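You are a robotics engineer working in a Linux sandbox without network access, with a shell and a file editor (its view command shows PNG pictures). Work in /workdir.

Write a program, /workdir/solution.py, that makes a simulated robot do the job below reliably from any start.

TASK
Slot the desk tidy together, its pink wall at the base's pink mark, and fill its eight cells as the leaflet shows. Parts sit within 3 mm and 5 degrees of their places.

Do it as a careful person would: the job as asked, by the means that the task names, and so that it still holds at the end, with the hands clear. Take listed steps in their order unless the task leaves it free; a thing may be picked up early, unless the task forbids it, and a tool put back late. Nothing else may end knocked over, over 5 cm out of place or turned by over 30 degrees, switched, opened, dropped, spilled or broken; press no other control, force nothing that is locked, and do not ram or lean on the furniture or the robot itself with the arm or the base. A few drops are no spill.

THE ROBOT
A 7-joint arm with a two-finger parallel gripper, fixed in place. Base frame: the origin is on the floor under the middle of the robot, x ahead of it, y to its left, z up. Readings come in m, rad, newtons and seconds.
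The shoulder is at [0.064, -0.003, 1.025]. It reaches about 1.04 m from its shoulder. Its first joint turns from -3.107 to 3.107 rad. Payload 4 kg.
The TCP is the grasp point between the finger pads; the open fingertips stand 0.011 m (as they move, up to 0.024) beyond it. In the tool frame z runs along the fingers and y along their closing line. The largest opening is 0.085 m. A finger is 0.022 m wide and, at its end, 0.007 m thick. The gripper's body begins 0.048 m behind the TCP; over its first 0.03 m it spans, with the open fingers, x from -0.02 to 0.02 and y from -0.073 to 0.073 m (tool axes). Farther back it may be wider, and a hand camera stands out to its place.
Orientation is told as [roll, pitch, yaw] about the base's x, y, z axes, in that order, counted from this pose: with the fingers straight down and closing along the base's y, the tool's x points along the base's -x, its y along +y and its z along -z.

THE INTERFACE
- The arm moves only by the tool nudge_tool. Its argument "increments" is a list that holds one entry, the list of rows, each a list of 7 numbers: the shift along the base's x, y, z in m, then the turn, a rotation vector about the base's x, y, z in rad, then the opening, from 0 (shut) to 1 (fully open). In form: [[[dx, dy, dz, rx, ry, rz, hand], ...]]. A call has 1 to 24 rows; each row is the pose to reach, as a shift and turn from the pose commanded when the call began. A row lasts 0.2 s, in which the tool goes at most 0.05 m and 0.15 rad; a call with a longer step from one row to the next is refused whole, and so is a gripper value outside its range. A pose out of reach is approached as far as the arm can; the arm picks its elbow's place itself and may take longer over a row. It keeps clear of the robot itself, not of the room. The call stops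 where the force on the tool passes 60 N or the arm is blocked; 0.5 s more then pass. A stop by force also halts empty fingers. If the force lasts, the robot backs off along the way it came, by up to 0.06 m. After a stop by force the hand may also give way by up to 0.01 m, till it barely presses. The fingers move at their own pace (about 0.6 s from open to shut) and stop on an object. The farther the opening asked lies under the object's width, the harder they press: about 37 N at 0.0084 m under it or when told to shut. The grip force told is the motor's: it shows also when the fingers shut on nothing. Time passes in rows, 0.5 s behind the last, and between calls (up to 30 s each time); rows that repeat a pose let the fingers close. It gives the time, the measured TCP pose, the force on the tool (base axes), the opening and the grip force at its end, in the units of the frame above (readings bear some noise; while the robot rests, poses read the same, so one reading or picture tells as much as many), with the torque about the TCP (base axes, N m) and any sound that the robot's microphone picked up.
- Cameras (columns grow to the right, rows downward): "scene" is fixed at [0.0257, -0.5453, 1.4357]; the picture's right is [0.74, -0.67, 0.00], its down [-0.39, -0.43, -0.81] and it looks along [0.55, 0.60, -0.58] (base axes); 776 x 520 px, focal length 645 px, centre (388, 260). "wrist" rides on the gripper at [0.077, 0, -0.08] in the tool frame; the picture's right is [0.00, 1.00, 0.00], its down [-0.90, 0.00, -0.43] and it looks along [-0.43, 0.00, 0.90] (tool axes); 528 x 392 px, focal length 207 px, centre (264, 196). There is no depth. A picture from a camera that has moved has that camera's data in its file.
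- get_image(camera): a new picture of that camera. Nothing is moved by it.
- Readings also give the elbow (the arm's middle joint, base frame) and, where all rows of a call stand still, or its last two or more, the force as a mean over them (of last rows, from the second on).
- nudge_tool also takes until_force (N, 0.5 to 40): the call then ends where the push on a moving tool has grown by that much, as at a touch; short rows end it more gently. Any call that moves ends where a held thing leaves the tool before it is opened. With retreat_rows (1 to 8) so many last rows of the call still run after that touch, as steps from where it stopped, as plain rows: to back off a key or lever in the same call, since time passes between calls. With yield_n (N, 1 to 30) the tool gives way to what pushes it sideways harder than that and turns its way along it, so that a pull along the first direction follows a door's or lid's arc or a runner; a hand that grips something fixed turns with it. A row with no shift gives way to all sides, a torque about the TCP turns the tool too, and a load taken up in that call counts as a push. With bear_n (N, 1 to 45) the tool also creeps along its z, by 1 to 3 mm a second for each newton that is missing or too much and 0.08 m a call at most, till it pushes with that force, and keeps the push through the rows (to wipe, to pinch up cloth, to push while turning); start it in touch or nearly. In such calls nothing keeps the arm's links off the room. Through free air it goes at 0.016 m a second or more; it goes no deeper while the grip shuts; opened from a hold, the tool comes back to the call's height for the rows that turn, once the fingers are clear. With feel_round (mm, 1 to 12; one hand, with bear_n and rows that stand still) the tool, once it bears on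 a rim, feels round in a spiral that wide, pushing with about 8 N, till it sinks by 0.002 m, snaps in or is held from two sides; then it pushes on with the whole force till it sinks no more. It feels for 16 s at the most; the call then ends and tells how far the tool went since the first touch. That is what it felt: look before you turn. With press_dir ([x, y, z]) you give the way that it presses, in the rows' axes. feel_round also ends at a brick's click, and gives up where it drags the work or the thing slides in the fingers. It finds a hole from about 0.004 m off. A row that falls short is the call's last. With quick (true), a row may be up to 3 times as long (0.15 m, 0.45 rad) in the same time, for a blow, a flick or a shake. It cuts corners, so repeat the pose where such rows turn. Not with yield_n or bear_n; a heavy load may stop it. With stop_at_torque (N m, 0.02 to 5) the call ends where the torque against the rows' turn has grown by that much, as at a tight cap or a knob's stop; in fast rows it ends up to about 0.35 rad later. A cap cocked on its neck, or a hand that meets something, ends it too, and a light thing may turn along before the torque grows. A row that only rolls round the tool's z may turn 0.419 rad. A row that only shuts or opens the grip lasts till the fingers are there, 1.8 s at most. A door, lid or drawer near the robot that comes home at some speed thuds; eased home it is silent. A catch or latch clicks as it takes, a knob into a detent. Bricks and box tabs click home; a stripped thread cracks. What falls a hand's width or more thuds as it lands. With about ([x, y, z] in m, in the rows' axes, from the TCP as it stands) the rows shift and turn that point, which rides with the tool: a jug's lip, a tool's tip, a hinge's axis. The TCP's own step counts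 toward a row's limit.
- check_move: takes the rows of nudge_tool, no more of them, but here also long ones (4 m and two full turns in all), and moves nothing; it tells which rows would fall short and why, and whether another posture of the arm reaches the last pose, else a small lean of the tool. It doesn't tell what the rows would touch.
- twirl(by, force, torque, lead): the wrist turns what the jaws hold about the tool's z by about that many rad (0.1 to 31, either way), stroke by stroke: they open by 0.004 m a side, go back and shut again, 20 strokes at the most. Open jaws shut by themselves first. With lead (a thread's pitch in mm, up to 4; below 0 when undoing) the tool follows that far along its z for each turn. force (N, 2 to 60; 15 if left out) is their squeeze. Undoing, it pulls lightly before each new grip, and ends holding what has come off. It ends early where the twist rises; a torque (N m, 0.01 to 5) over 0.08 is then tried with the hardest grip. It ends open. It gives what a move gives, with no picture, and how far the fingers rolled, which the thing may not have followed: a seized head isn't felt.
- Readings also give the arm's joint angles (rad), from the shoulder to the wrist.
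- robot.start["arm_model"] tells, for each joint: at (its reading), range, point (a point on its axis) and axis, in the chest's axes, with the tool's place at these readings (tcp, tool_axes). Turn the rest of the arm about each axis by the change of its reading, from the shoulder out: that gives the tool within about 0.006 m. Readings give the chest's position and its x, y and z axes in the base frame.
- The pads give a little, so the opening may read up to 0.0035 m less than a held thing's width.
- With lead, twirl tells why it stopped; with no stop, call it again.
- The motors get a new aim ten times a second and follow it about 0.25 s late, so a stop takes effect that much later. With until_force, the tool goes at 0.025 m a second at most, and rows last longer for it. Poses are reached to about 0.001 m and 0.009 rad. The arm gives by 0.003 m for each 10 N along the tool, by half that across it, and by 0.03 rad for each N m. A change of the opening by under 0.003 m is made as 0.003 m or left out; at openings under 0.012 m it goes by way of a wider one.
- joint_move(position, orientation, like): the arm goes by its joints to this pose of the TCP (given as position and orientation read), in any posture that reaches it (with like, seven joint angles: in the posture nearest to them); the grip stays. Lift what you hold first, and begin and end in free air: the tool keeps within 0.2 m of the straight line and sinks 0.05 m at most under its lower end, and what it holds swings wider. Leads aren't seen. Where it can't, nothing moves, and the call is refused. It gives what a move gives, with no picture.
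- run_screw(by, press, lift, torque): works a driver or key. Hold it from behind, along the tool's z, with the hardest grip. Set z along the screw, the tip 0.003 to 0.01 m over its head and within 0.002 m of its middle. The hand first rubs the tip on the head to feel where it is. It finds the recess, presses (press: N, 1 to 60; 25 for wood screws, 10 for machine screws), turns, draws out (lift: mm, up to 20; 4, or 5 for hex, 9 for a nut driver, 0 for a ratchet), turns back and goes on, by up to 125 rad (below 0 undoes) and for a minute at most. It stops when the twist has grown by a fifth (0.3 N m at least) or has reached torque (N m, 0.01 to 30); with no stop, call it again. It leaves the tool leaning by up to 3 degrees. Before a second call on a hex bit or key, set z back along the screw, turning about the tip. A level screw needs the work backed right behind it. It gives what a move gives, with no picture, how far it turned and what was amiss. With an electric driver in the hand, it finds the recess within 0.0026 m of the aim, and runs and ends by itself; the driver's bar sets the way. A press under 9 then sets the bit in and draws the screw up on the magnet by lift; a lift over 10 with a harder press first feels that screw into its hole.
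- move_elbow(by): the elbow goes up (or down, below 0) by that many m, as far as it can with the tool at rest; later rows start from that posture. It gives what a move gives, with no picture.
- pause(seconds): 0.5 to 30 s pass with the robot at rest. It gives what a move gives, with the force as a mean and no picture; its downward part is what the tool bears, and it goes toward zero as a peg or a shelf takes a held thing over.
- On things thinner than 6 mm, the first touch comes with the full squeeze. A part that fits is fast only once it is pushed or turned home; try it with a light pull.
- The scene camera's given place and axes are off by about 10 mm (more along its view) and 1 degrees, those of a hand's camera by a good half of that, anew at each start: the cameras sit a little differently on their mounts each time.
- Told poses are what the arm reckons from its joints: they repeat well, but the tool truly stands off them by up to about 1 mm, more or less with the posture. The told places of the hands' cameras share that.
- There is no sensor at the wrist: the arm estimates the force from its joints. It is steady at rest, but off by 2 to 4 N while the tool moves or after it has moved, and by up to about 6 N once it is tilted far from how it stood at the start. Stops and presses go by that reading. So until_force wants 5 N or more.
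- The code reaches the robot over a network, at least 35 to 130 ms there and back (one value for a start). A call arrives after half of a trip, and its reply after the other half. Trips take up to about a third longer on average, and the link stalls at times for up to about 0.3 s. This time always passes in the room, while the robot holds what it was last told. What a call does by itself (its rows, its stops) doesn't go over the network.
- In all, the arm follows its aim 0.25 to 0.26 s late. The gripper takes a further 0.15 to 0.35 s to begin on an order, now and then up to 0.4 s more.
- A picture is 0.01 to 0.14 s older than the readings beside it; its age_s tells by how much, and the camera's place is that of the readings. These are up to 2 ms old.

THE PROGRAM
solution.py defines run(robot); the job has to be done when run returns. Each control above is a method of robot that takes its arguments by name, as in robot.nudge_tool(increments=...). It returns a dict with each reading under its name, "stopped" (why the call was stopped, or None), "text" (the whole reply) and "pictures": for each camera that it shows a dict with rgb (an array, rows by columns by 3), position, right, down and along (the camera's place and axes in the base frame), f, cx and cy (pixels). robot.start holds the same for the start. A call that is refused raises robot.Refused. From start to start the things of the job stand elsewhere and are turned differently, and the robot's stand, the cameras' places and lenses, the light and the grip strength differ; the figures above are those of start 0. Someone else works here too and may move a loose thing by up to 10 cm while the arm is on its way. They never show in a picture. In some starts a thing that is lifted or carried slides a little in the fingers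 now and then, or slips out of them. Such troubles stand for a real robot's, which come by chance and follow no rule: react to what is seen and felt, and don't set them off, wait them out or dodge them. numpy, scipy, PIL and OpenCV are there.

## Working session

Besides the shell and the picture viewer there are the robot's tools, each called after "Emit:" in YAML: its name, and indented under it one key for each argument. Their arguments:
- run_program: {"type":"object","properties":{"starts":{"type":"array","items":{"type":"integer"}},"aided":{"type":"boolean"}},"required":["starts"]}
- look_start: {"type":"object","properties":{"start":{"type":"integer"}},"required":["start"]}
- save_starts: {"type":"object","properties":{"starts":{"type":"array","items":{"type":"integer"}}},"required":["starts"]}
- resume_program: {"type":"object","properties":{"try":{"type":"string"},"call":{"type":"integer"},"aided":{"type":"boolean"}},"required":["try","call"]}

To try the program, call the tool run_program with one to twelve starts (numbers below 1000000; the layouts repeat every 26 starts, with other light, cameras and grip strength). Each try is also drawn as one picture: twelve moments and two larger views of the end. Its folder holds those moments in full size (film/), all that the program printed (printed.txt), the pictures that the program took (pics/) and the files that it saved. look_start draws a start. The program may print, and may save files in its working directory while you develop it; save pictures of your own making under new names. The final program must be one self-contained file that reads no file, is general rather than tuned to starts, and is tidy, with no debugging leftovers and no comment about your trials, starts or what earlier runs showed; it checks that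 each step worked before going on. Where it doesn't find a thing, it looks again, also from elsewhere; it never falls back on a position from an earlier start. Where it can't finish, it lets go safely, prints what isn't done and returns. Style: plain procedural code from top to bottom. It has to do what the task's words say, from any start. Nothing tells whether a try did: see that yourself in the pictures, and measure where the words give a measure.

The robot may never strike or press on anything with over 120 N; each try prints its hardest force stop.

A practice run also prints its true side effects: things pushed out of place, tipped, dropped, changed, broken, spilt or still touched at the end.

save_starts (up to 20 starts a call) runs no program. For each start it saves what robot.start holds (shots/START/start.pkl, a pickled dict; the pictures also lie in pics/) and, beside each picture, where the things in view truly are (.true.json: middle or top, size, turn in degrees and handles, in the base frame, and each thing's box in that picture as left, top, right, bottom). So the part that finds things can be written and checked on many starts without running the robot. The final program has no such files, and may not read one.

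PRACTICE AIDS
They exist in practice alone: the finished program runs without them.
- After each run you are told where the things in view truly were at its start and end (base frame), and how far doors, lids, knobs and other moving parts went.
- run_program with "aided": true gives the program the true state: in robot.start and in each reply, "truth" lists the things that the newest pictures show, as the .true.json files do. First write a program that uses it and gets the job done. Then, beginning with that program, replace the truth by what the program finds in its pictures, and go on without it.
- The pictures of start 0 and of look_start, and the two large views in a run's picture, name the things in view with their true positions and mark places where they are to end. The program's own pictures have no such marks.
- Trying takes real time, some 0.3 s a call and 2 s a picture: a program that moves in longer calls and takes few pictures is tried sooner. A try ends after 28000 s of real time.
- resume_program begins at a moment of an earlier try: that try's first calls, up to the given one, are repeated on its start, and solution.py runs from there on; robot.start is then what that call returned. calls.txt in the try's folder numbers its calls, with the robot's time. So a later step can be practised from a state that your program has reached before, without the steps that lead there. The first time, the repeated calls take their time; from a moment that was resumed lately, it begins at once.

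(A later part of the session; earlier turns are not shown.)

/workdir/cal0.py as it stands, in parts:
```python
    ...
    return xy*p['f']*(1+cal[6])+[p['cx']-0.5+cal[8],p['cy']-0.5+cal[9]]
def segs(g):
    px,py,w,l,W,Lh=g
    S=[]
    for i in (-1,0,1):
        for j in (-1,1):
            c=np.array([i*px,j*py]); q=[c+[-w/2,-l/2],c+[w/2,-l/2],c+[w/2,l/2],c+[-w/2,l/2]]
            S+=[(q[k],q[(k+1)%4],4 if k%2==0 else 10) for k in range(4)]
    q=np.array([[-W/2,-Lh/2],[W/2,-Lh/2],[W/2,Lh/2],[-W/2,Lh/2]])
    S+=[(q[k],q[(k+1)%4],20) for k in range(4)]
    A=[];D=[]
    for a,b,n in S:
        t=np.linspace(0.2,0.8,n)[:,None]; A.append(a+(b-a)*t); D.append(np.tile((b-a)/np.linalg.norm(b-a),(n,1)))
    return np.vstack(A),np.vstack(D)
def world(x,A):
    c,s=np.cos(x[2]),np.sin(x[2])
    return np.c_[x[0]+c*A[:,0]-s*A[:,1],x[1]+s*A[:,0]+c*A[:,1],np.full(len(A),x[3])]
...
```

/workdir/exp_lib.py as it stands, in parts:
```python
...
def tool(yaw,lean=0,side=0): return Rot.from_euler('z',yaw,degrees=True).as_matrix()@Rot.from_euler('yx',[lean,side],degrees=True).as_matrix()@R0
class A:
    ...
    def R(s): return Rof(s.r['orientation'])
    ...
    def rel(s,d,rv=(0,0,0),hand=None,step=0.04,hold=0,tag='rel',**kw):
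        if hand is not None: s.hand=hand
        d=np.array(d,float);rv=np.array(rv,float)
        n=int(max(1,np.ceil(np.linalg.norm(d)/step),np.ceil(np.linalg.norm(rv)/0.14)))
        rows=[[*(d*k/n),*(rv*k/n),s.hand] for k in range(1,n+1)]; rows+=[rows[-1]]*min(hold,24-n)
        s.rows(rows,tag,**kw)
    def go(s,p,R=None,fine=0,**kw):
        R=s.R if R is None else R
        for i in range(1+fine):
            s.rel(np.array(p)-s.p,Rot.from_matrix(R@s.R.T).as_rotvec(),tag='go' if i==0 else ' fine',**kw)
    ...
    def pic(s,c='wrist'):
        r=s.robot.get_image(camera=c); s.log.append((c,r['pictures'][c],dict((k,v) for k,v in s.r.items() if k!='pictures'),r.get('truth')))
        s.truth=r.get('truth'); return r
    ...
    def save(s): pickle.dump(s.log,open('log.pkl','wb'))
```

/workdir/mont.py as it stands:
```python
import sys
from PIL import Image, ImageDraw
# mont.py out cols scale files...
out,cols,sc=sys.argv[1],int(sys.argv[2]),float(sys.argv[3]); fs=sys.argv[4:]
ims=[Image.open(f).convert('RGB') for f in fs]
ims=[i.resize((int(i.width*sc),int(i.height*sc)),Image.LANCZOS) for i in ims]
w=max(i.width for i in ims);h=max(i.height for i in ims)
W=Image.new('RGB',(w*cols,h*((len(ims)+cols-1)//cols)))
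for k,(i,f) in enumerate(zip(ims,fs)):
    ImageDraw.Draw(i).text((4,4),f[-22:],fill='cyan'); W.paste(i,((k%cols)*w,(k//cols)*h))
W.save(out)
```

Emit:
run_program:
  starts: [0]

```text
start 0: the program ran to its end; ended at 56 s after 44 calls; force stops 0; side effects: none; picture: runs/006_start0/film.png
truly, at the start (base frame, m): long pink wall middle [0.66, 0.445, 0.77], turned -90.0 degrees; long yellow wall middle [0.71, 0.445, 0.776], turned -90.0 degrees; long teal wall middle [0.76, 0.445, 0.782], turned -90.0 degrees; white cross wall middle [0.71, -0.025, 0.779], turned -90.0 degrees; white cross wall middle [0.71, -0.075, 0.779], turned -90.0 degrees; white cross wall middle [0.71, -0.125, 0.779], turned -90.0 degrees; white cross wall middle [0.71, -0.175, 0.779], turned -90.0 degrees; white cross wall middle [0.71, -0.225, 0.779], turned -90.0 degrees; green glue bottle middle [0.502, -0.096, 0.803], turned -174.0 degrees; orange crayon box middle [0.612, 0.441, 0.796], turned -40.0 degrees; purple glitter tube middle [0.48, 0.489, 0.796], turned 120.0 degrees; blue chalk box middle [0.572, -0.343, 0.758], turned 86.0 degrees; red poster paint pot middle [0.508, -0.186, 0.782], turned 123.0 degrees; black clip box middle [0.614, -0.134, 0.782], turned -11.0 degrees; yellow poster paint pot middle [0.413, 0.331, 0.758], turned -85.0 degrees; teal glue stick middle [0.616, 0.368, 0.787], turned 123.0 degrees
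truly, at the end (base frame, m): long pink wall middle [0.66, 0.445, 0.77], turned -90.0 degrees; long yellow wall middle [0.71, 0.445, 0.776], turned -90.0 degrees; long teal wall middle [0.76, 0.445, 0.782], turned -90.0 degrees; white cross wall middle [0.71, -0.025, 0.779], turned -90.0 degrees; white cross wall middle [0.71, -0.075, 0.779], turned -90.0 degrees; white cross wall middle [0.71, -0.125, 0.779], turned -90.0 degrees; white cross wall middle [0.71, -0.175, 0.779], turned -90.0 degrees; white cross wall middle [0.71, -0.225, 0.779], turned -90.0 degrees; green glue bottle middle [0.502, -0.096, 0.803], turned -174.0 degrees; orange crayon box middle [0.612, 0.441, 0.796], turned -40.0 degrees; purple glitter tube middle [0.48, 0.489, 0.796], turned 120.0 degrees; blue chalk box middle [0.572, -0.343, 0.758], turned 86.0 degrees; red poster paint pot middle [0.508, -0.186, 0.782], turned 123.0 degrees; black clip box middle [0.614, -0.134, 0.782], turned -11.0 degrees; yellow poster paint pot middle [0.413, 0.331, 0.758], turned -85.0 degrees; teal glue stick middle [0.616, 0.368, 0.787], turned 123.0 degrees
]
[0.353, 0.853, 2.215, 1.536, -0.77, 2.047, -3.067]
rz+2 [0.3528, -0.1878, 1.1336] [0.012, -0.02, -1.567] F [-1.3, -1.3, 0.8] T [0.02, -0.18, 0.11] w 0.0165 0.0 t 41.5 None []
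[0.353, 0.853, 2.215, 1.536, -0.77, 2.047, -3.067]
rz+2 [0.3529, -0.188, 1.1348] [0.012, -0.019, -1.558] F [-0.6, 0.0, 1.2] T [-0.08, -0.06, 0.04] w 0.0165 0.0 t 42.4 None []
[0.354, 0.85, 2.213, 1.532, -0.768, 2.047, -3.061]
rz+2 [0.3529, -0.188, 1.1348] [0.012, -0.019, -1.558] F [-0.6, 0.0, 1.2] T [-0.08, -0.07, 0.04] w 0.0165 0.1 t 43.2 None []
[0.354, 0.85, 2.213, 1.532, -0.768, 2.047, -3.061]
rz+2 [0.3529, -0.188, 1.1348] [0.012, -0.019, -1.558] F [-0.6, 0.0, 1.2] T [-0.09, -0.07, 0.04] w 0.0165 0.1 t 44.0 None []
[0.354, 0.85, 2.213, 1.532, -0.768, 2.047, -3.061]
z-2 [0.3535, -0.1888, 1.1323] [0.012, -0.019, -1.558] F [-0.2, 0.1, 1.9] T [-0.04, -0.02, 0.06] w 0.0165 0.1 t 44.8 None []
[0.353, 0.853, 2.21, 1.538, -0.771, 2.044, -3.061]
z-2 [0.3529, -0.188, 1.1306] [0.012, -0.019, -1.558] F [-0.2, 0.6, 0.5] T [-0.09, 0.0, -0.01] w 0.0165 0.1 t 46.3 None []
[0.356, 0.855, 2.211, 1.546, -0.77, 2.04, -3.056]
z-2 [0.3525, -0.1879, 1.1279] [0.012, -0.019, -1.558] F [-0.1, -0.4, 1.3] T [-0.05, 0.02, 0.03] w 0.0165 0.1 t 47.1 None []
[0.356, 0.859, 2.211, 1.555, -0.771, 2.035, -3.054]
z-2 [0.3525, -0.1879, 1.1259] [0.012, -0.019, -1.558] F [-0.2, -1.1, 1.5] T [-0.07, 0.09, 0.07] w 0.0165 0.1 t 47.9 None []
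[0.358, 0.862, 2.21, 1.56, -0.771, 2.03, -3.051]
z-2 [0.3529, -0.188, 1.1239] [0.012, -0.019, -1.558] F [0.2, -0.5, 1.5] T [-0.18, 0.18, 0.08] w 0.0165 0.1 t 48.7 None []
[0.358, 0.866, 2.21, 1.567, -0.773, 2.026, -3.049]
z-2 [0.3526, -0.1881, 1.1221] [0.012, -0.019, -1.558] F [0.0, -0.2, 0.9] T [-0.23, 0.14, 0.13] w 0.0165 0.0 t 49.5 None []
[0.36, 0.867, 2.208, 1.573, -0.773, 2.023, -3.047]
z hold [0.3526, -0.188, 1.1265] [0.012, -0.019, -1.558] F [0.0, -0.5, 0.4] T [-0.11, 0.11, 0.02] w 0.0165 0.1 t 51.2 None []
[0.358, 0.862, 2.21, 1.559, -0.771, 2.032, -3.053]
z hold [0.3528, -0.188, 1.1222] [0.012, -0.019, -1.558] F [-0.2, 0.5, 1.1] T [-0.27, 0.12, 0.08] w 0.0165 0.1 t 52.8 None []
[0.36, 0.867, 2.208, 1.573, -0.773, 2.023, -3.049]
z hold [0.3529, -0.1878, 1.1257] [0.012, -0.019, -1.558] F [-0.8, -0.4, 0.3] T [-0.08, 0.05, 0.11] w 0.0165 0.1 t 54.4 None []
[0.358, 0.862, 2.21, 1.56, -0.771, 2.03, -3.053]
z hold [0.3527, -0.1879, 1.1223] [0.012, -0.019, -1.558] F [0.1, 0.2, 1.6] T [0.01, 0.17, -0.01] w 0.0165 0.1 t 56.0 None []
[0.36, 0.867, 2.208, 1.573, -0.773, 2.023, -3.049]
```

```bash
cd /workdir; head -24 runs/006_start0/printed.txt | cut -c1-260; P=runs/006_start0/pics; ls $P/*.png | tr '\n' ' '; python3 mont.py v/a.png 2 1.0 $(ls $P/*scene.png | sed -n '2,5p')
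```

```text
go [0.6603, 0.2204, 0.9205] [0.003, 0.002, 3.141] F [-0.4, -0.5, 1.0] T [-0.11, -0.03, 0.03] w 0.0851 0.1 t 9.7 None []
go [0.6593, 0.1991, 0.8802] [0.0, -0.346, 1.567] F [-0.7, -1.6, -0.2] T [0.06, -0.02, 0.05] w 0.0851 0.1 t 12.7 None []
go [0.6856, 0.1235, 0.8662] [0.042, -0.291, -0.456] F [0.4, -0.7, 0.6] T [0.07, 0.12, 0.05] w 0.0851 0.2 t 16.9 None []
go [0.6855, 0.1231, 0.8663] [0.042, -0.29, -0.464] F [0.1, 0.2, 0.9] T [-0.07, 0.05, -0.03] w 0.0851 0.1 t 17.7 None []
go [0.6856, 0.1232, 0.8664] [0.042, -0.292, -0.464] F [0.1, 0.1, 0.9] T [-0.06, 0.07, -0.02] w 0.0851 0.1 t 18.7 None []
go [0.3094, -0.2407, 1.1904] [0.007, -0.004, -1.532] F [-0.2, 0.4, 1.4] T [-0.3, -0.07, -0.05] w 0.0851 0.1 t 22.5 None []
go [0.3074, -0.241, 1.1855] [0.012, -0.01, -1.564] F [0.7, 0.1, 1.3] T [-0.17, 0.12, 0.14] w 0.0851 0.0 t 23.5 None []
go [0.3072, -0.2418, 1.1847] [0.012, -0.011, -1.581] F [0.1, 0.1, 0.8] T [0.0, 0.11, 0.14] w 0.0165 0.1 t 24.9 None []
go [0.3222, -0.2221, 1.1697] [0.009, -0.016, -1.574] F [-0.5, -0.7, 1.9] T [0.14, 0.19, 0.1] w 0.0165 0.0 t 26.0 None []
go [0.3506, -0.1885, 1.1338] [0.009, -0.018, -1.574] F [-0.1, 0.5, 0.5] T [-0.28, -0.05, 0.01] w 0.0165 0.0 t 27.0 None []
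zero [0.3506, -0.1886, 1.1338] [0.009, -0.016, -1.574] F [0.0, 0.2, 0.1] T [-0.21, -0.07, 0.01] w 0.0165 0.0 t 27.8 None []
zero [0.3506, -0.1886, 1.1338] [0.009, -0.016, -1.574] F [0.1, 0.3, 0.1] T [-0.22, -0.06, 0.0] w 0.0165 0.0 t 28.6 None []
zero [0.3506, -0.1886, 1.1338] [0.009, -0.016, -1.574] F [0.1, 0.3, 0.1] T [-0.21, -0.07, 0.0] w 0.0165 0.1 t 29.4 None []
pause [0.3506, -0.1886, 1.1338] [0.009, -0.016, -1.574] F [0.0, 0.3, 0.1] T [-0.21, -0.07, 0.0] w 0.0165 0.0 t 32.0 None []
x+.3 [0.3506, -0.1886, 1.1338] [0.009, -0.016, -1.574] F [0.0, 0.3, 0.1] T [-0.22, -0.07, -0.01] w 0.0165 0.1 t 32.8 None []
[0.347, 0.852, 2.213, 1.536, -0.764, 2.051, -3.067]
x+.3 [0.3506, -0.1886, 1.1338] [0.009, -0.016, -1.574] F [0.0, 0.2, 0.1] T [-0.2, -0.07, 0.0] w 0.0165 0.1 t 33.6 None []
[0.347, 0.852, 2.213, 1.536, -0.764, 2.051, -3.067]
x+.3 [0.3506, -0.1886, 1.1338] [0.009, -0.016, -1.574] F [0.1, 0.3, 0.1] T [-0.22, -0.07, 0.0] w 0.0165 0.1 t 34.4 None []
[0.347, 0.852, 2.213, 1.536, -0.764, 2.051, -3.067]
x+.3 [0.3506, -0.1886, 1.1338] [0.009, -0.016, -1.574] F [0.1, 0.3, 0.1] T [-0.21, -0.06, 0.0] w 0.0165 0.1 t 35.2 None []
[0.347, 0.852, 2.213, 1.536, -0.764, 2.051, -3.067]
x+.3 [0.3516, -0.1886, 1.1337] [0.014, -0.021, -1.567] F [-0.6, -0.6, 0.1] T [-0.04, -0.09, -0.01] w 0.0165 0.1 t 36.0 None []
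[0.354, 0.852, 2.217, 1.539, -0.768, 2.044, -3.063]
runs/006_start0/pics/000_scene.png runs/006_start0/pics/000_wrist.png runs/006_start0/pics/008_wrist.png runs/006_start0/pics/009_scene.png runs/006_start0/pics/012_scene.png runs/006_start0/pics/014_scene.png runs/006_start0/pics/016_scene.png 
```

View /workdir/v/a.png

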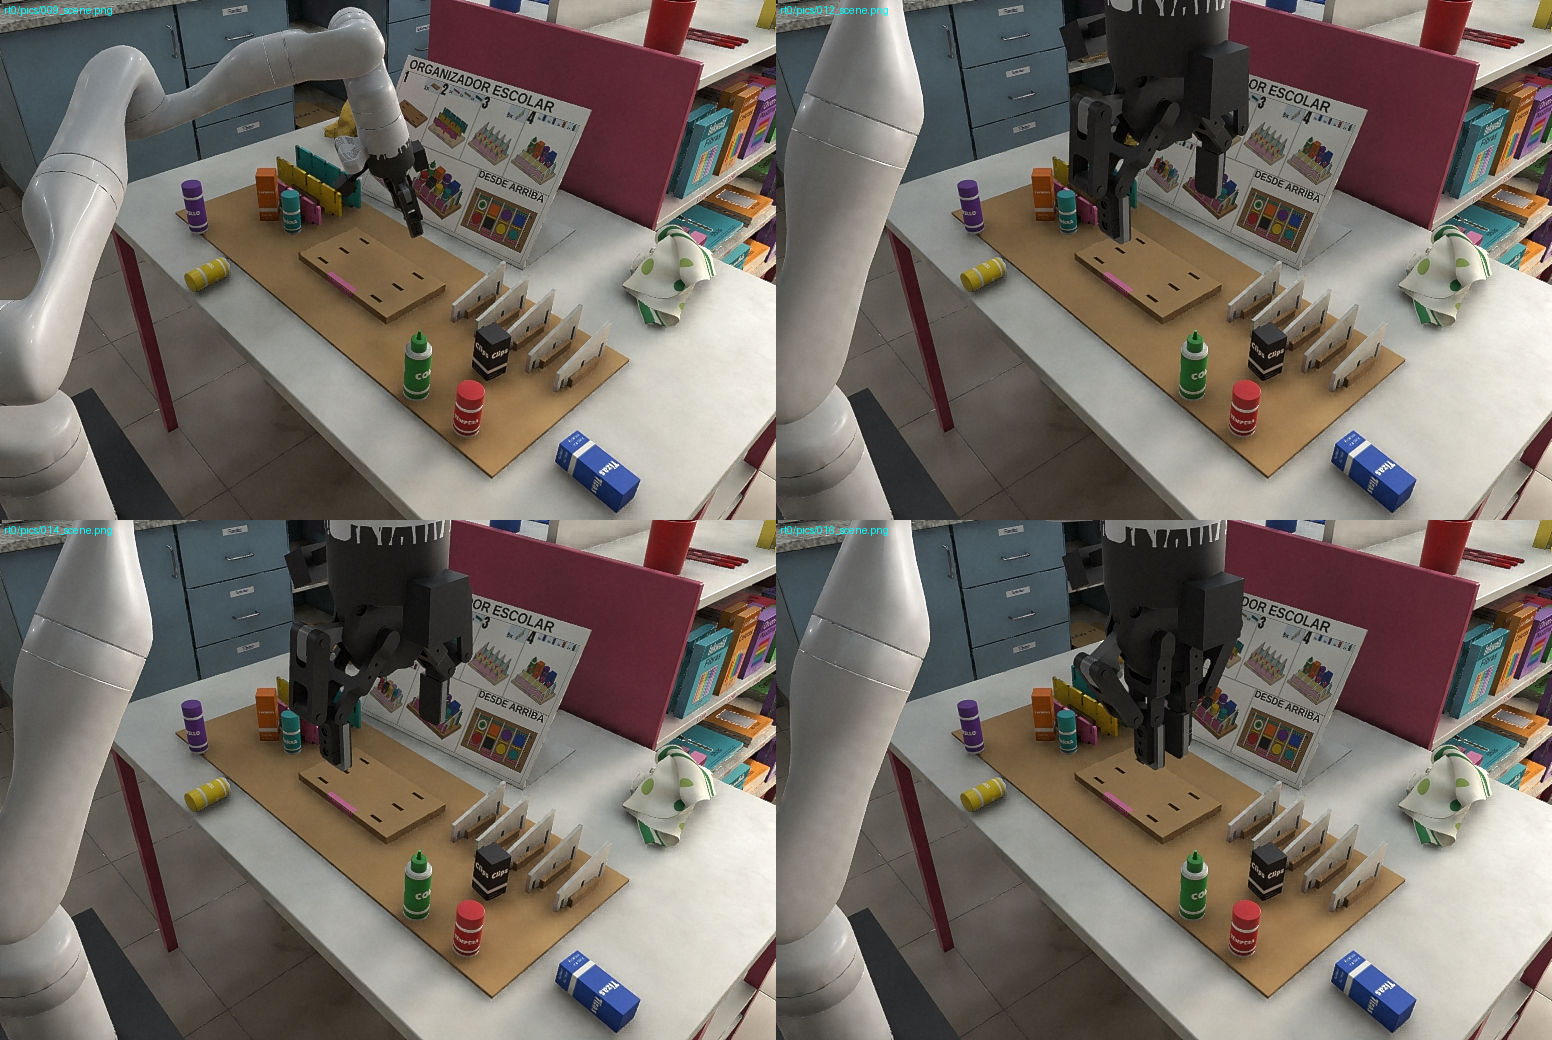

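```bash
cd /workdir; cat exp_lib.py > solution.py; cat >> solution.py <<'E'
def run(robot):
    a=A(robot); bx,by=0.635,0.16
    a.r=robot.joint_move(position=[0.5,0.1,1.05],orientation=[0,0,np.pi],like=[0.3,0.5,0,1.3,0,1.3,0])
    a.go([0.66,0.1,0.95],tool(260,0))
    a.go([0.70,0.08,0.86],tool(270,-15)); 
    a.go([0.71,0.035,0.80],tool(270,-25),hand=1); a.pic(); a.pic('scene')
    a.go([0.70,0.05,0.84],tool(270,-30),hand=1); a.pic()
    a.go([0.66,0.1,0.92],tool(270,0))
    for yaw in (270,225,180,135,90):
        for z,h in ((0.80,0.),(0.85,1.)):
            a.go([bx,by,z],tool(yaw,0),hand=h,hold=3); a.pic()
    a.go([bx,by,0.85],tool(180,0))
    for l,s_ in ((20,0),(0,20),(0,-20),(-15,0)):
        a.go([bx-0.03,by,0.84],tool(180,l,s_)); a.pic()
    a.go([0.5,0.1,1.0],tool(180,0))
    a.go([0.30,-0.25,1.15],tool(227,0)); a.pic('scene')
    a.go([0.30,-0.25,1.15],tool(137,0),hand=0.2); a.pic('scene')
    a.go([0.30,-0.25,1.15],tool(137,0),hand=1); a.pic('scene')
    a.go([0.5,0.1,1.0],tool(180,0))
    a.go([0.71,0.44,0.95],tool(215,35)); a.pic()
    a.go([0.76,0.44,0.88],tool(200,45)); a.pic()
    a.go([0.76,0.37,0.86],tool(270,40)); a.pic(); a.pic('scene')
    a.save()
    print('\n'*1800)
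E
```

```text
(no output)
```

Emit:
run_program:
  starts: [0]

```text
start 0: the program ran to its end; ended at 68 s after 53 calls; force stops 0; side effects: none; picture: runs/007_start0/film.png
truly, at the start (base frame, m): long pink wall middle [0.66, 0.445, 0.77], turned -90.0 degrees; long yellow wall middle [0.71, 0.445, 0.776], turned -90.0 degrees; long teal wall middle [0.76, 0.445, 0.782], turned -90.0 degrees; white cross wall middle [0.71, -0.025, 0.779], turned -90.0 degrees; white cross wall middle [0.71, -0.075, 0.779], turned -90.0 degrees; white cross wall middle [0.71, -0.125, 0.779], turned -90.0 degrees; white cross wall middle [0.71, -0.175, 0.779], turned -90.0 degrees; white cross wall middle [0.71, -0.225, 0.779], turned -90.0 degrees; green glue bottle middle [0.502, -0.096, 0.803], turned -174.0 degrees; orange crayon box middle [0.612, 0.441, 0.796], turned -40.0 degrees; purple glitter tube middle [0.48, 0.489, 0.796], turned 120.0 degrees; blue chalk box middle [0.572, -0.343, 0.758], turned 86.0 degrees; red poster paint pot middle [0.508, -0.186, 0.782], turned 123.0 degrees; black clip box middle [0.614, -0.134, 0.782], turned -11.0 degrees; yellow poster paint pot middle [0.413, 0.331, 0.758], turned -85.0 degrees; teal glue stick middle [0.616, 0.368, 0.787], turned 123.0 degrees
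truly, at the end (base frame, m): long pink wall middle [0.66, 0.445, 0.77], turned -90.0 degrees; long yellow wall middle [0.71, 0.445, 0.776], turned -90.0 degrees; long teal wall middle [0.76, 0.445, 0.782], turned -90.0 degrees; white cross wall middle [0.71, -0.025, 0.779], turned -90.0 degrees; white cross wall middle [0.71, -0.075, 0.779], turned -90.0 degrees; white cross wall middle [0.71, -0.125, 0.779], turned -90.0 degrees; white cross wall middle [0.71, -0.175, 0.779], turned -90.0 degrees; white cross wall middle [0.71, -0.225, 0.779], turned -90.0 degrees; green glue bottle middle [0.502, -0.096, 0.803], turned -174.0 degrees; orange crayon box middle [0.612, 0.441, 0.796], turned -40.0 degrees; purple glitter tube middle [0.48, 0.489, 0.796], turned 120.0 degrees; blue chalk box middle [0.572, -0.343, 0.758], turned 86.0 degrees; red poster paint pot middle [0.508, -0.186, 0.782], turned 123.0 degrees; black clip box middle [0.614, -0.134, 0.782], turned -11.0 degrees; yellow poster paint pot middle [0.413, 0.331, 0.758], turned -85.0 degrees; teal glue stick middle [0.616, 0.368, 0.787], turned 123.0 degrees
1.1498] [-0.004, 0.004, 2.391] F [-0.3, 0.7, 1.0] T [-0.08, 0.07, -0.05] w 0.0168 0.0 t 54.3 None []
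go [0.3, -0.2502, 1.1501] [0.003, -0.004, 2.389] F [-0.2, 0.4, 0.0] T [-0.08, 0.1, 0.05] w 0.0851 0.1 t 55.9 None []
go [0.5002, 0.0998, 1.0001] [0.0, -0.003, -3.141] F [-0.9, 0.1, 1.4] T [-0.1, -0.02, -0.12] w 0.0851 0.1 t 59.6 None []
go [0.7103, 0.4393, 0.9499] [-0.002, 0.613, -2.529] F [0.1, -0.4, -0.9] T [-0.1, 0.21, 0.26] w 0.0851 0.0 t 62.5 None []
go [0.7599, 0.44, 0.8801] [-0.005, 0.785, -2.798] F [0.1, -0.4, 1.3] T [-0.16, 0.3, 0.29] w 0.0851 0.1 t 64.0 None []
go [0.7602, 0.371, 0.8603] [0.005, 0.705, -1.569] F [-1.4, -2.9, -1.3] T [0.38, -0.07, -0.04] w 0.0851 0.0 t 67.4 None []
```

```bash
cd /workdir; python3 - <<'E'
import pickle,numpy as np
from PIL import Image
from scipy.spatial.transform import Rotation as Rot
np.set_printoptions(suppress=True,precision=4,linewidth=170)
R0=np.diag([-1.,1,-1])
L=pickle.load(open('runs/007_start0/log.pkl','rb'))
for c,p,r,t in L:
    if c!='wrist': continue
    Rt=Rot.from_euler('xyz',r['orientation']).as_matrix()@R0
    print(r['position'],r['orientation'],p['position']-np.array(r['position'])-Rt@[0.077,0,-0.0787],np.round(Rot.from_matrix(np.array([p['right'],p['down'],p['along']])@Rt).as_euler('xyz',degrees=True),2))
Wr=[l[1]['rgb'] for l in L if l[0]=='wrist']; Sc=[l[1]['rgb'] for l in L if l[0]=='scene']
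W=Image.new('RGB',(1584,1700))
W.paste(Image.fromarray(Wr[0]).crop((100,100,430,330)).resize((990,690),Image.LANCZOS),(0,0))
W.paste(Image.fromarray(Wr[-2]).resize((792,588),Image.LANCZOS),(0,700))
W.paste(Image.fromarray(Wr[-1]).resize((792,588),Image.LANCZOS),(792,700))
for k in range(3): W.paste(Image.fromarray(Sc[1+k]).crop((200,0,600,400)),(k*400,1300))
W.paste(Image.fromarray(Sc[-1]).crop((150,0,450,300)).resize((590,590)),(992,0))
W.save('v/a.png')
E
```

```text
[0.7102, 0.0347, 0.801] [-0.002, -0.438, -1.574] [-0.0009 -0.0006 -0.0002] [ -0.01  25.48 -89.91]
[0.7005, 0.0499, 0.8405] [0.002, -0.525, -1.566] [-0.0011 -0.0001 -0.0002] [ -0.05  25.44 -89.95]
[0.6346, 0.1595, 0.7996] [-0.01, -0.002, -1.576] [-0.0004 -0.001  -0.    ] [ -0.12  25.43 -90.01]
[0.6357, 0.1607, 0.8505] [0.009, 0.002, -1.567] [-0.0004 -0.001  -0.0001] [ -0.15  25.5  -90.02]
[0.6352, 0.16, 0.7996] [-0.005, -0.002, -2.36] [-0.0007 -0.0009  0.0001] [ -0.05  25.57 -89.94]
[0.6343, 0.1597, 0.8497] [0.0, 0.003, -2.358] [-0.001  -0.0011  0.0003] [ -0.06  25.46 -89.99]
[0.6358, 0.1602, 0.8003] [0.006, -0.002, -3.138] [-0.001  -0.0012 -0.0001] [ -0.13  25.55 -90.02]
[0.6342, 0.1599, 0.8495] [-0.004, 0.0, 3.138] [-0.0009 -0.0006  0.0001] [ -0.    25.59 -90.  ]
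[0.6352, 0.1597, 0.8003] [-0.002, -0.004, 2.36] [-0.0009 -0.0008 -0.0001] [  0.02  25.53 -90.04]
[0.6352, 0.1603, 0.8502] [0.0, 0.007, 2.353] [-0.0009 -0.001  -0.    ] [  0.    25.59 -89.98]
[0.635, 0.1599, 0.8004] [0.002, -0.004, 1.574] [-0.0007 -0.001  -0.0004] [  0.14  25.51 -89.88]
[0.6342, 0.16, 0.8495] [-0.003, 0.002, 1.571] [-0.0005 -0.0008 -0.0004] [  0.11  25.53 -89.96]
[0.6046, 0.1593, 0.8399] [-0.004, 0.346, 3.138] [-0.0013 -0.0005 -0.0002] [  0.05  25.63 -89.99]
[0.6048, 0.1608, 0.8394] [0.354, 0.002, -3.133] [-0.0009 -0.0007  0.0001] [ -0.05  25.55 -89.97]
[0.6049, 0.1609, 0.8407] [-0.346, -0.002, 3.138] [-0.0009 -0.0033 -0.0004] [ -0.13  25.65 -90.1 ]
[0.6045, 0.1591, 0.8402] [-0.007, -0.263, -3.138] [-0.0002 -0.001  -0.0002] [ -0.07  25.61 -89.97]
[0.7103, 0.4393, 0.9499] [-0.002, 0.613, -2.529] [-0.0017 -0.0013 -0.0003] [ -0.06  25.5  -90.05]
[0.7599, 0.44, 0.8801] [-0.005, 0.785, -2.798] [-0.0016 -0.0011 -0.0003] [ -0.07  25.48 -90.01]
[0.7602, 0.371, 0.8603] [0.005, 0.705, -1.569] [-0.0014 -0.0014 -0.002 ] [ -0.21  25.5  -90.05]
```

View /workdir/v/a.png

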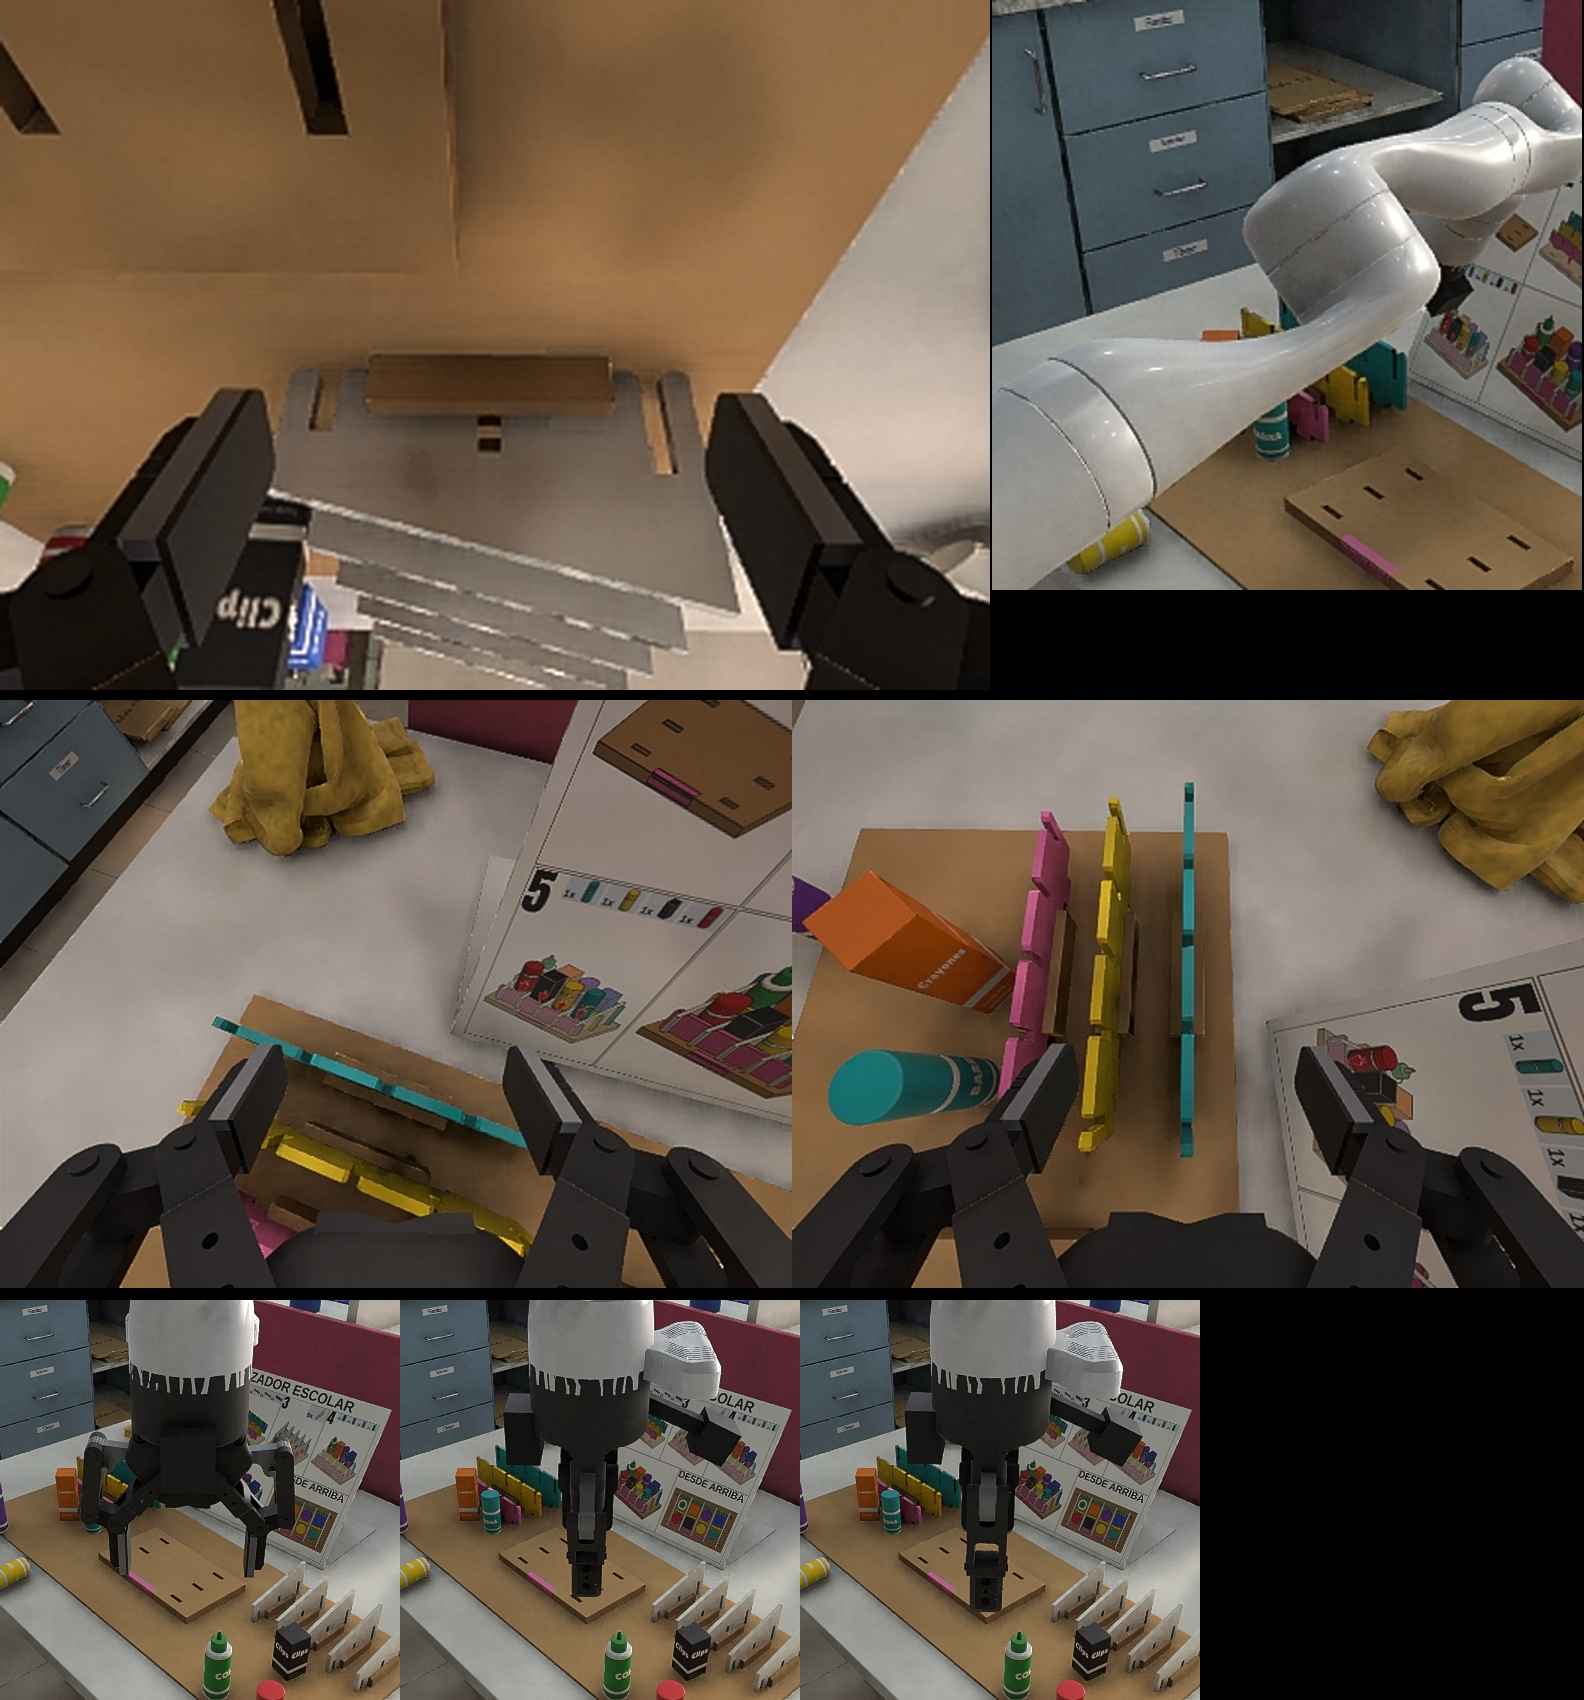

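```bash
cd /workdir; cat > cal2.py <<'E'
import pickle,numpy as np,cv2
from scipy.spatial.transform import Rotation as Rot
from scipy.optimize import least_squares
from scipy.ndimage import map_coordinates
np.set_printoptions(suppress=True,precision=5,linewidth=170)
src=open('cal0.py').read()
exec(src[src.index('def segs'):src.index('x=np.r_')])
L=pickle.load(open('runs/007_start0/log.pkl','rb'))
V=[l for l in L if l[0]=='wrist'][2:16]
R0=np.diag([-1.,1,-1])
a=np.radians(25.5); MR=np.array([[0,1,0],[-np.cos(a),0,-np.sin(a)],[-np.sin(a),0,np.cos(a)]]).T; MP=np.array([0.077,0,-0.0787])
def pose(v,mode):
    c,p,r,t=v
    Rc=np.array([p['right'],p['down'],p['along']]).T; U,_,Vt=np.linalg.svd(Rc); Rc=U@Vt
    if mode==0: R=Rc@MR.T; return p['position']-R@MP,R
    if mode==1: R=Rc@MR.T; return np.array(r['position']),R
    return np.array(r['position']),Rot.from_euler('xyz',r['orientation']).as_matrix()@R0
def proj(P,X,cal):
    o=P[0]+P[1]@(MP+cal[:3]); Rc=P[1]@MR@Rot.from_rotvec(cal[3:6]).as_matrix()
    Y=(X-o)@Rc
    return Y[:,:2]/Y[:,2:]*207.1+[263.5,195.5]
g=np.array([0.048,0.072,0.0065,0.0248,0.1358,0.2394]); A,D=segs(g)
def measure(v,P,x,k):
    p=v[1]
    u=proj(P,world(x,A),x[4:10]); d=proj(P,world(x,A+D*1e-4),x[4:10])-u; d/=np.linalg.norm(d,axis=1,keepdims=True); nn=np.c_[d[:,1],-d[:,0]]
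    ts=np.arange(-k-1,k+1.01,0.25); Q=u[:,None]+ts[None,:,None]*nn[:,None]
    I=map_coordinates(p['rgb'][...,0].astype(float),[Q[...,1],Q[...,0]],order=1,mode='nearest')
    G=np.abs(I[:,8:]-I[:,:-8]); j=G.argmax(1); gm=G.max(1)
    w=np.clip(G-0.7*gm[:,None],0,None); w*=np.abs(np.arange(G.shape[1])[None]-j[:,None])<=6
    off=(w*ts[4:-4]).sum(1)/(w.sum(1)+1e-9)
    ok=(gm>12)&(j>0)&(j<G.shape[1]-1)&(u[:,1]<212)&(u[:,1]>3)&(u[:,0]>3)&(u[:,0]<524)
    return ok,u+off[:,None]*nn,nn
for mode in (0,1,2):
  for sub,free in ((range(14),range(10)),(range(10),[0,1,2,4,5,6,7,8,9]),([1,5,9],[0,1,2,4,5,6,7,8,9])):
    free=list(free)
    x=np.r_[0.6345,0.16,0,0.761,0.003,0.002,-0.005,-0.008,0.004,-0.007]
    for k in (6,4,3,2,2):
        O=[(pose(V[i],mode),)+measure(V[i],pose(V[i],mode),x,k) for i in sub]
        def f(y):
            z=x.copy(); z[free]=y
            return np.concatenate([((proj(P,world(z,A),z[4:10])-q)*n).sum(1)[ok] for P,ok,q,n in O])
        s=least_squares(f,x[free],loss='soft_l1',f_scale=0.5,x_scale=1e-3); x[free]=s.x
    print(mode,x,np.abs(s.fun).mean(),len(s.fun))
    if len(sub)==14 and mode<2:
      for i in sub:
        P=pose(V[i],mode); ok,q,n=measure(V[i],P,x,3)
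        def f(y):
            z=x.copy(); z[:4]+=y
            return ((proj(P,world(z,A),z[4:10])-q)*n).sum(1)[ok]
        s=least_squares(f,np.zeros(4),loss='soft_l1',f_scale=0.3,x_scale=1e-3); print('   ',np.round(s.x*1000,2),round(np.abs(s.fun).mean(),2),ok.sum(),V[i][2]['orientation'])
Sc=[l for l in L if l[0]=='scene']
T=[]
for v,pl in ((Sc[1],1),(Sc[3],0)):
    c,p,r,t=v; R=Rot.from_euler('xyz',r['orientation']).as_matrix()@R0
    u,w=np.meshgrid(np.arange(-.11,.13,.0004),np.arange(-.22,.04,.0004)); X=np.zeros(u.shape+(3,)); X[...,pl]=u; X[...,2]=w
    Dd=X@R.T+r['position']-p['position']; z=Dd@p['along']
    im=cv2.remap(p['rgb'],(p['cx']+p['f']*(Dd@p['right'])/z).astype('f'),(p['cy']+p['f']*(Dd@p['down'])/z).astype('f'),cv2.INTER_CUBIC)
    im=(255*(im/255.)**0.6).astype(np.uint8)
    for k in range(-10,13,2): cv2.line(im,(int((k*.01+.11)/.0004),0),(int((k*.01+.11)/.0004),999),(0,255,255) if k else (255,0,0),1)
    for k in range(-22,4,2): cv2.line(im,(0,int((k*.01+.22)/.0004)),(999,int((k*.01+.22)/.0004)),(0,255,255) if k else (255,0,0),1)
    T.append(im)
cv2.imwrite('v/a.png',np.hstack(T)[...,::-1])
E
python3 cal2.py
```

```text
0 [ 0.63391  0.15945  0.00011  0.75966 -0.00051 -0.00065 -0.00534 -0.00471  0.00528 -0.00747] 0.19552615319148092 2069
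    [-0.04 -0.18 -0.42 -0.1 ] 0.19 103 [-0.01, -0.002, -1.576]
    [0.19 0.11 1.26 0.07] 0.16 130 [0.009, 0.002, -1.567]
    [ 0.1  -0.   -0.35  0.12] 0.15 122 [-0.005, -0.002, -2.36]
    [-0.07 -0.01  0.65  0.17] 0.15 156 [0.0, 0.003, -2.358]
    [ 0.03 -0.06 -0.53 -0.1 ] 0.16 94 [0.006, -0.002, -3.138]
    [-0.18  0.14 -0.14  0.07] 0.14 164 [-0.004, 0.0, 3.138]
    [0.04 0.04 0.12 0.16] 0.16 122 [-0.002, -0.004, 2.36]
    [-0.04  0.08  0.09  0.18] 0.15 156 [0.0, 0.007, 2.353]
    [-0.   -0.16  1.24 -0.17] 0.15 103 [0.002, -0.004, 1.574]
    [-0.15 -0.01  0.63 -0.15] 0.13 130 [-0.003, 0.002, 1.571]
    [ 0.12  0.16  0.39 -0.19] 0.13 162 [-0.004, 0.346, 3.138]
    [-0.05 -0.14  0.84  0.02] 0.12 194 [0.354, 0.002, -3.133]
    [-0.07 -0.07 -0.48 -0.07] 0.13 187 [-0.346, -0.002, 3.138]
    [0.09 0.1  0.43 0.04] 0.16 246 [-0.007, -0.263, -3.138]
0 [ 0.6339   0.15943  0.03278  0.761   -0.00077 -0.00313 -0.00669 -0.00343  0.01939 -0.03721] 0.2009649075506396 1278
0 [ 0.63387  0.15951  0.02671  0.761    0.00002 -0.0032  -0.00648 -0.00765  0.0189  -0.03082] 0.17161161749293535 424
1 [ 0.63472  0.1603  -0.00243  0.76159 -0.00045 -0.00026 -0.00723 -0.00601  0.00353 -0.00537] 0.23318841569894844 2038
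    [-0.16 -0.27 -0.39  0.  ] 0.19 104 [-0.01, -0.002, -1.576]
    [0.04 0.12 1.07 0.1 ] 0.16 130 [0.009, 0.002, -1.567]
    [ 0.13 -0.1  -0.67  0.01] 0.15 122 [-0.005, -0.002, -2.36]
    [ 0.04 -0.06  0.53  0.02] 0.15 155 [0.0, 0.003, -2.358]
    [ 0.17  0.09 -0.58 -0.  ] 0.16 94 [0.006, -0.002, -3.138]
    [-0.13 -0.16 -0.13 -0.12] 0.14 164 [-0.004, 0.0, 3.138]
    [-0.   -0.02 -0.03  0.16] 0.16 122 [-0.002, -0.004, 2.36]
    [-0.04  0.21  0.1   0.08] 0.14 156 [0.0, 0.007, 2.353]
    [0.09 0.04 0.85 0.19] 0.15 103 [0.002, -0.004, 1.574]
    [-0.36  0.02  0.44  0.14] 0.12 130 [-0.003, 0.002, 1.571]
    [ 0.06 -0.11  0.48 -0.18] 0.14 162 [-0.004, 0.346, 3.138]
    [ 0.05  0.23  0.55 -0.2 ] 0.12 194 [0.354, 0.002, -3.133]
    [-0.03  1.43 -0.03 -0.08] 0.13 170 [-0.346, -0.002, 3.138]
    [-0.02 -0.08  0.25 -0.02] 0.16 245 [-0.007, -0.263, -3.138]
1 [ 0.63469  0.16027  0.0897   0.761   -0.00091 -0.00711 -0.00666 -0.00517  0.04235 -0.08907] 0.2223586539601568 1279
1 [ 0.63455  0.16034  0.01716  0.761    0.00016 -0.00197 -0.00652 -0.00974  0.01208 -0.02278] 0.14178219281266194 424
2 [ 0.63481  0.16028 -0.00215  0.76163 -0.00039 -0.00027 -0.00724 -0.00655  0.00328 -0.0059 ] 0.23096028173757982 2039
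2 [ 0.63477  0.16025  0.05326  0.761   -0.00062 -0.00433 -0.00666 -0.00573  0.02635 -0.0566 ] 0.21245476012139317 1280
2 [ 0.63471  0.16033  0.00613  0.761    0.00032 -0.00127 -0.00644 -0.01061  0.00786 -0.01272] 0.1375323067880788 424
```

View /workdir/v/a.png

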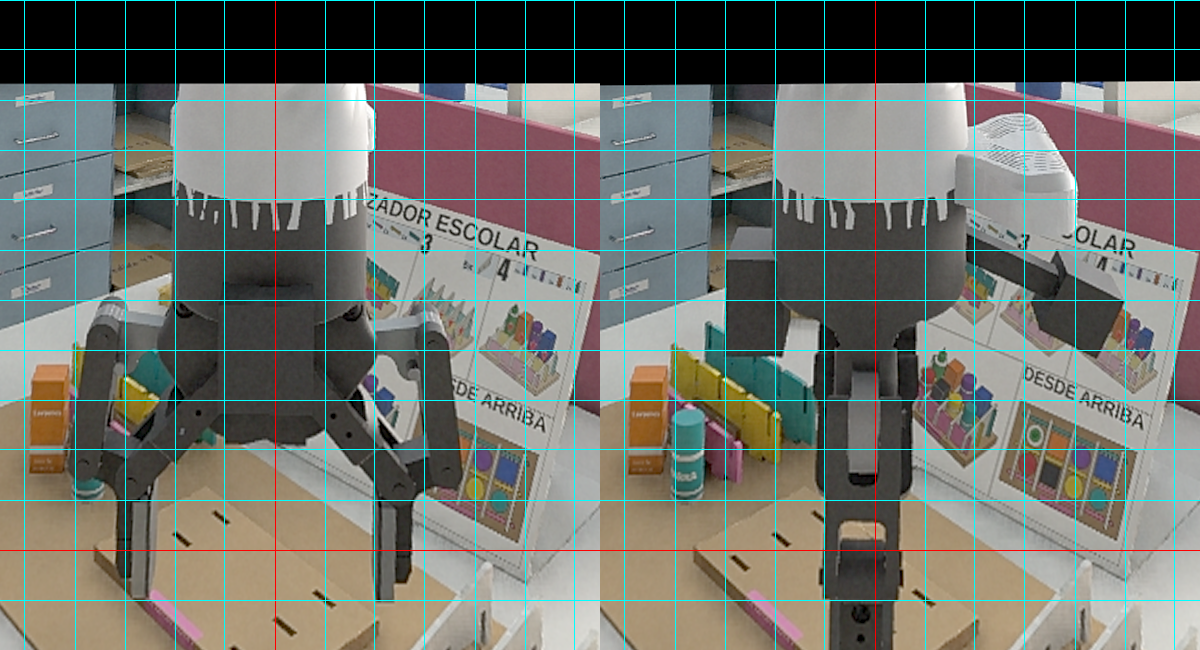

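```bash
cd /workdir; cat exp_lib.py > solution.py; cat >> solution.py <<'E'
def run(robot):
    a=A(robot); bx,by=0.535,0.01
    a.r=robot.joint_move(position=[0.5,0.1,1.05],orientation=[0,0,np.pi],like=[0.3,0.5,0,1.3,0,1.3,0])
    a.go([0.58,0.01,0.9],tool(260))
    a.go([0.58,0.01,0.85],tool(270))
    out=[]
    def seq(tag,d,rv,n,**kw):
        out.append(tag)
        for i in range(n):
            a.rel(d,rv,**kw); out.append(f"   {np.round((a.p-[0.58,0.01,0.85])*1000,1)} {np.round(Rot.from_matrix(a.R@tool(270).T).as_rotvec()*1000)} {a.r['joint angles']}")
    seq('zero',[0,0,0],[0,0,0],1)
    seq('x.4',[0.0004,0,0],[0,0,0],10)
    seq('rz2',[0,0,0],[0,0,0.002],10)
    seq('z-3',[0,0,-0.003],[0,0,0],6)
    seq('z+3 rz-2',[0,0,0.003],[0,0,-0.002],8)
    seq('z-3 slow',[0,0,-0.004],[0,0,0],4,step=0.001)
    seq('z+10 x-.4',[-0.0004,0,0.01],[0,0,0],6)
    open('o.txt','w').write('\n'.join(out))
    print(' '*3000)
E
```

```text
(no output)
```

Emit:
run_program:
  starts: [20]

```text
start 20: the program ran to its end; ended at 49 s after 48 calls; force stops 0; side effects: none; picture: runs/008_start20/film.png
truly, at the start (base frame, m): long pink wall middle [0.56, 0.295, 0.77], turned -90.0 degrees; long yellow wall middle [0.61, 0.295, 0.776], turned -90.0 degrees; long teal wall middle [0.66, 0.295, 0.782], turned -90.0 degrees; white cross wall middle [0.61, -0.175, 0.779], turned -90.0 degrees; white cross wall middle [0.61, -0.225, 0.779], turned -90.0 degrees; white cross wall middle [0.61, -0.275, 0.779], turned -90.0 degrees; white cross wall middle [0.61, -0.325, 0.779], turned -90.0 degrees; white cross wall middle [0.61, -0.375, 0.779], turned -90.0 degrees; green glue bottle middle [0.386, -0.155, 0.803], turned 14.0 degrees; orange crayon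 box middle [0.523, 0.178, 0.796], turned -176.0 degrees; purple glitter tube middle [0.34, 0.223, 0.79], turned -62.0 degrees; blue chalk box middle [0.406, -0.464, 0.787], turned -167.0 degrees; red poster paint pot middle [0.341, -0.09, 0.776], turned 45.0 degrees; black clip box middle [0.421, -0.273, 0.782], turned -169.0 degrees; yellow poster paint pot middle [0.517, 0.324, 0.782], turned -159.0 degrees; teal glue stick middle [0.381, 0.359, 0.787], turned 71.0 degrees
truly, at the end (base frame, m): long pink wall middle [0.56, 0.295, 0.77], turned -90.0 degrees; long yellow wall middle [0.61, 0.295, 0.776], turned -90.0 degrees; long teal wall middle [0.66, 0.295, 0.782], turned -90.0 degrees; white cross wall middle [0.61, -0.175, 0.779], turned -90.0 degrees; white cross wall middle [0.61, -0.225, 0.779], turned -90.0 degrees; white cross wall middle [0.61, -0.275, 0.779], turned -90.0 degrees; white cross wall middle [0.61, -0.325, 0.779], turned -90.0 degrees; white cross wall middle [0.61, -0.375, 0.779], turned -90.0 degrees; green glue bottle middle [0.386, -0.155, 0.803], turned 14.0 degrees; orange crayon box middle [0.523, 0.178, 0.796], turned -176.0 degrees; purple glitter tube middle [0.34, 0.223, 0.79], turned -62.0 degrees; blue chalk box middle [0.406, -0.464, 0.787], turned -167.0 degrees; red poster paint pot middle [0.341, -0.09, 0.776], turned 45.0 degrees; black clip box middle [0.421, -0.273, 0.782], turned -169.0 degrees; yellow poster paint pot middle [0.517, 0.324, 0.782], turned -159.0 degrees; teal glue stick middle [0.381, 0.359, 0.787], turned 71.0 degrees
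```

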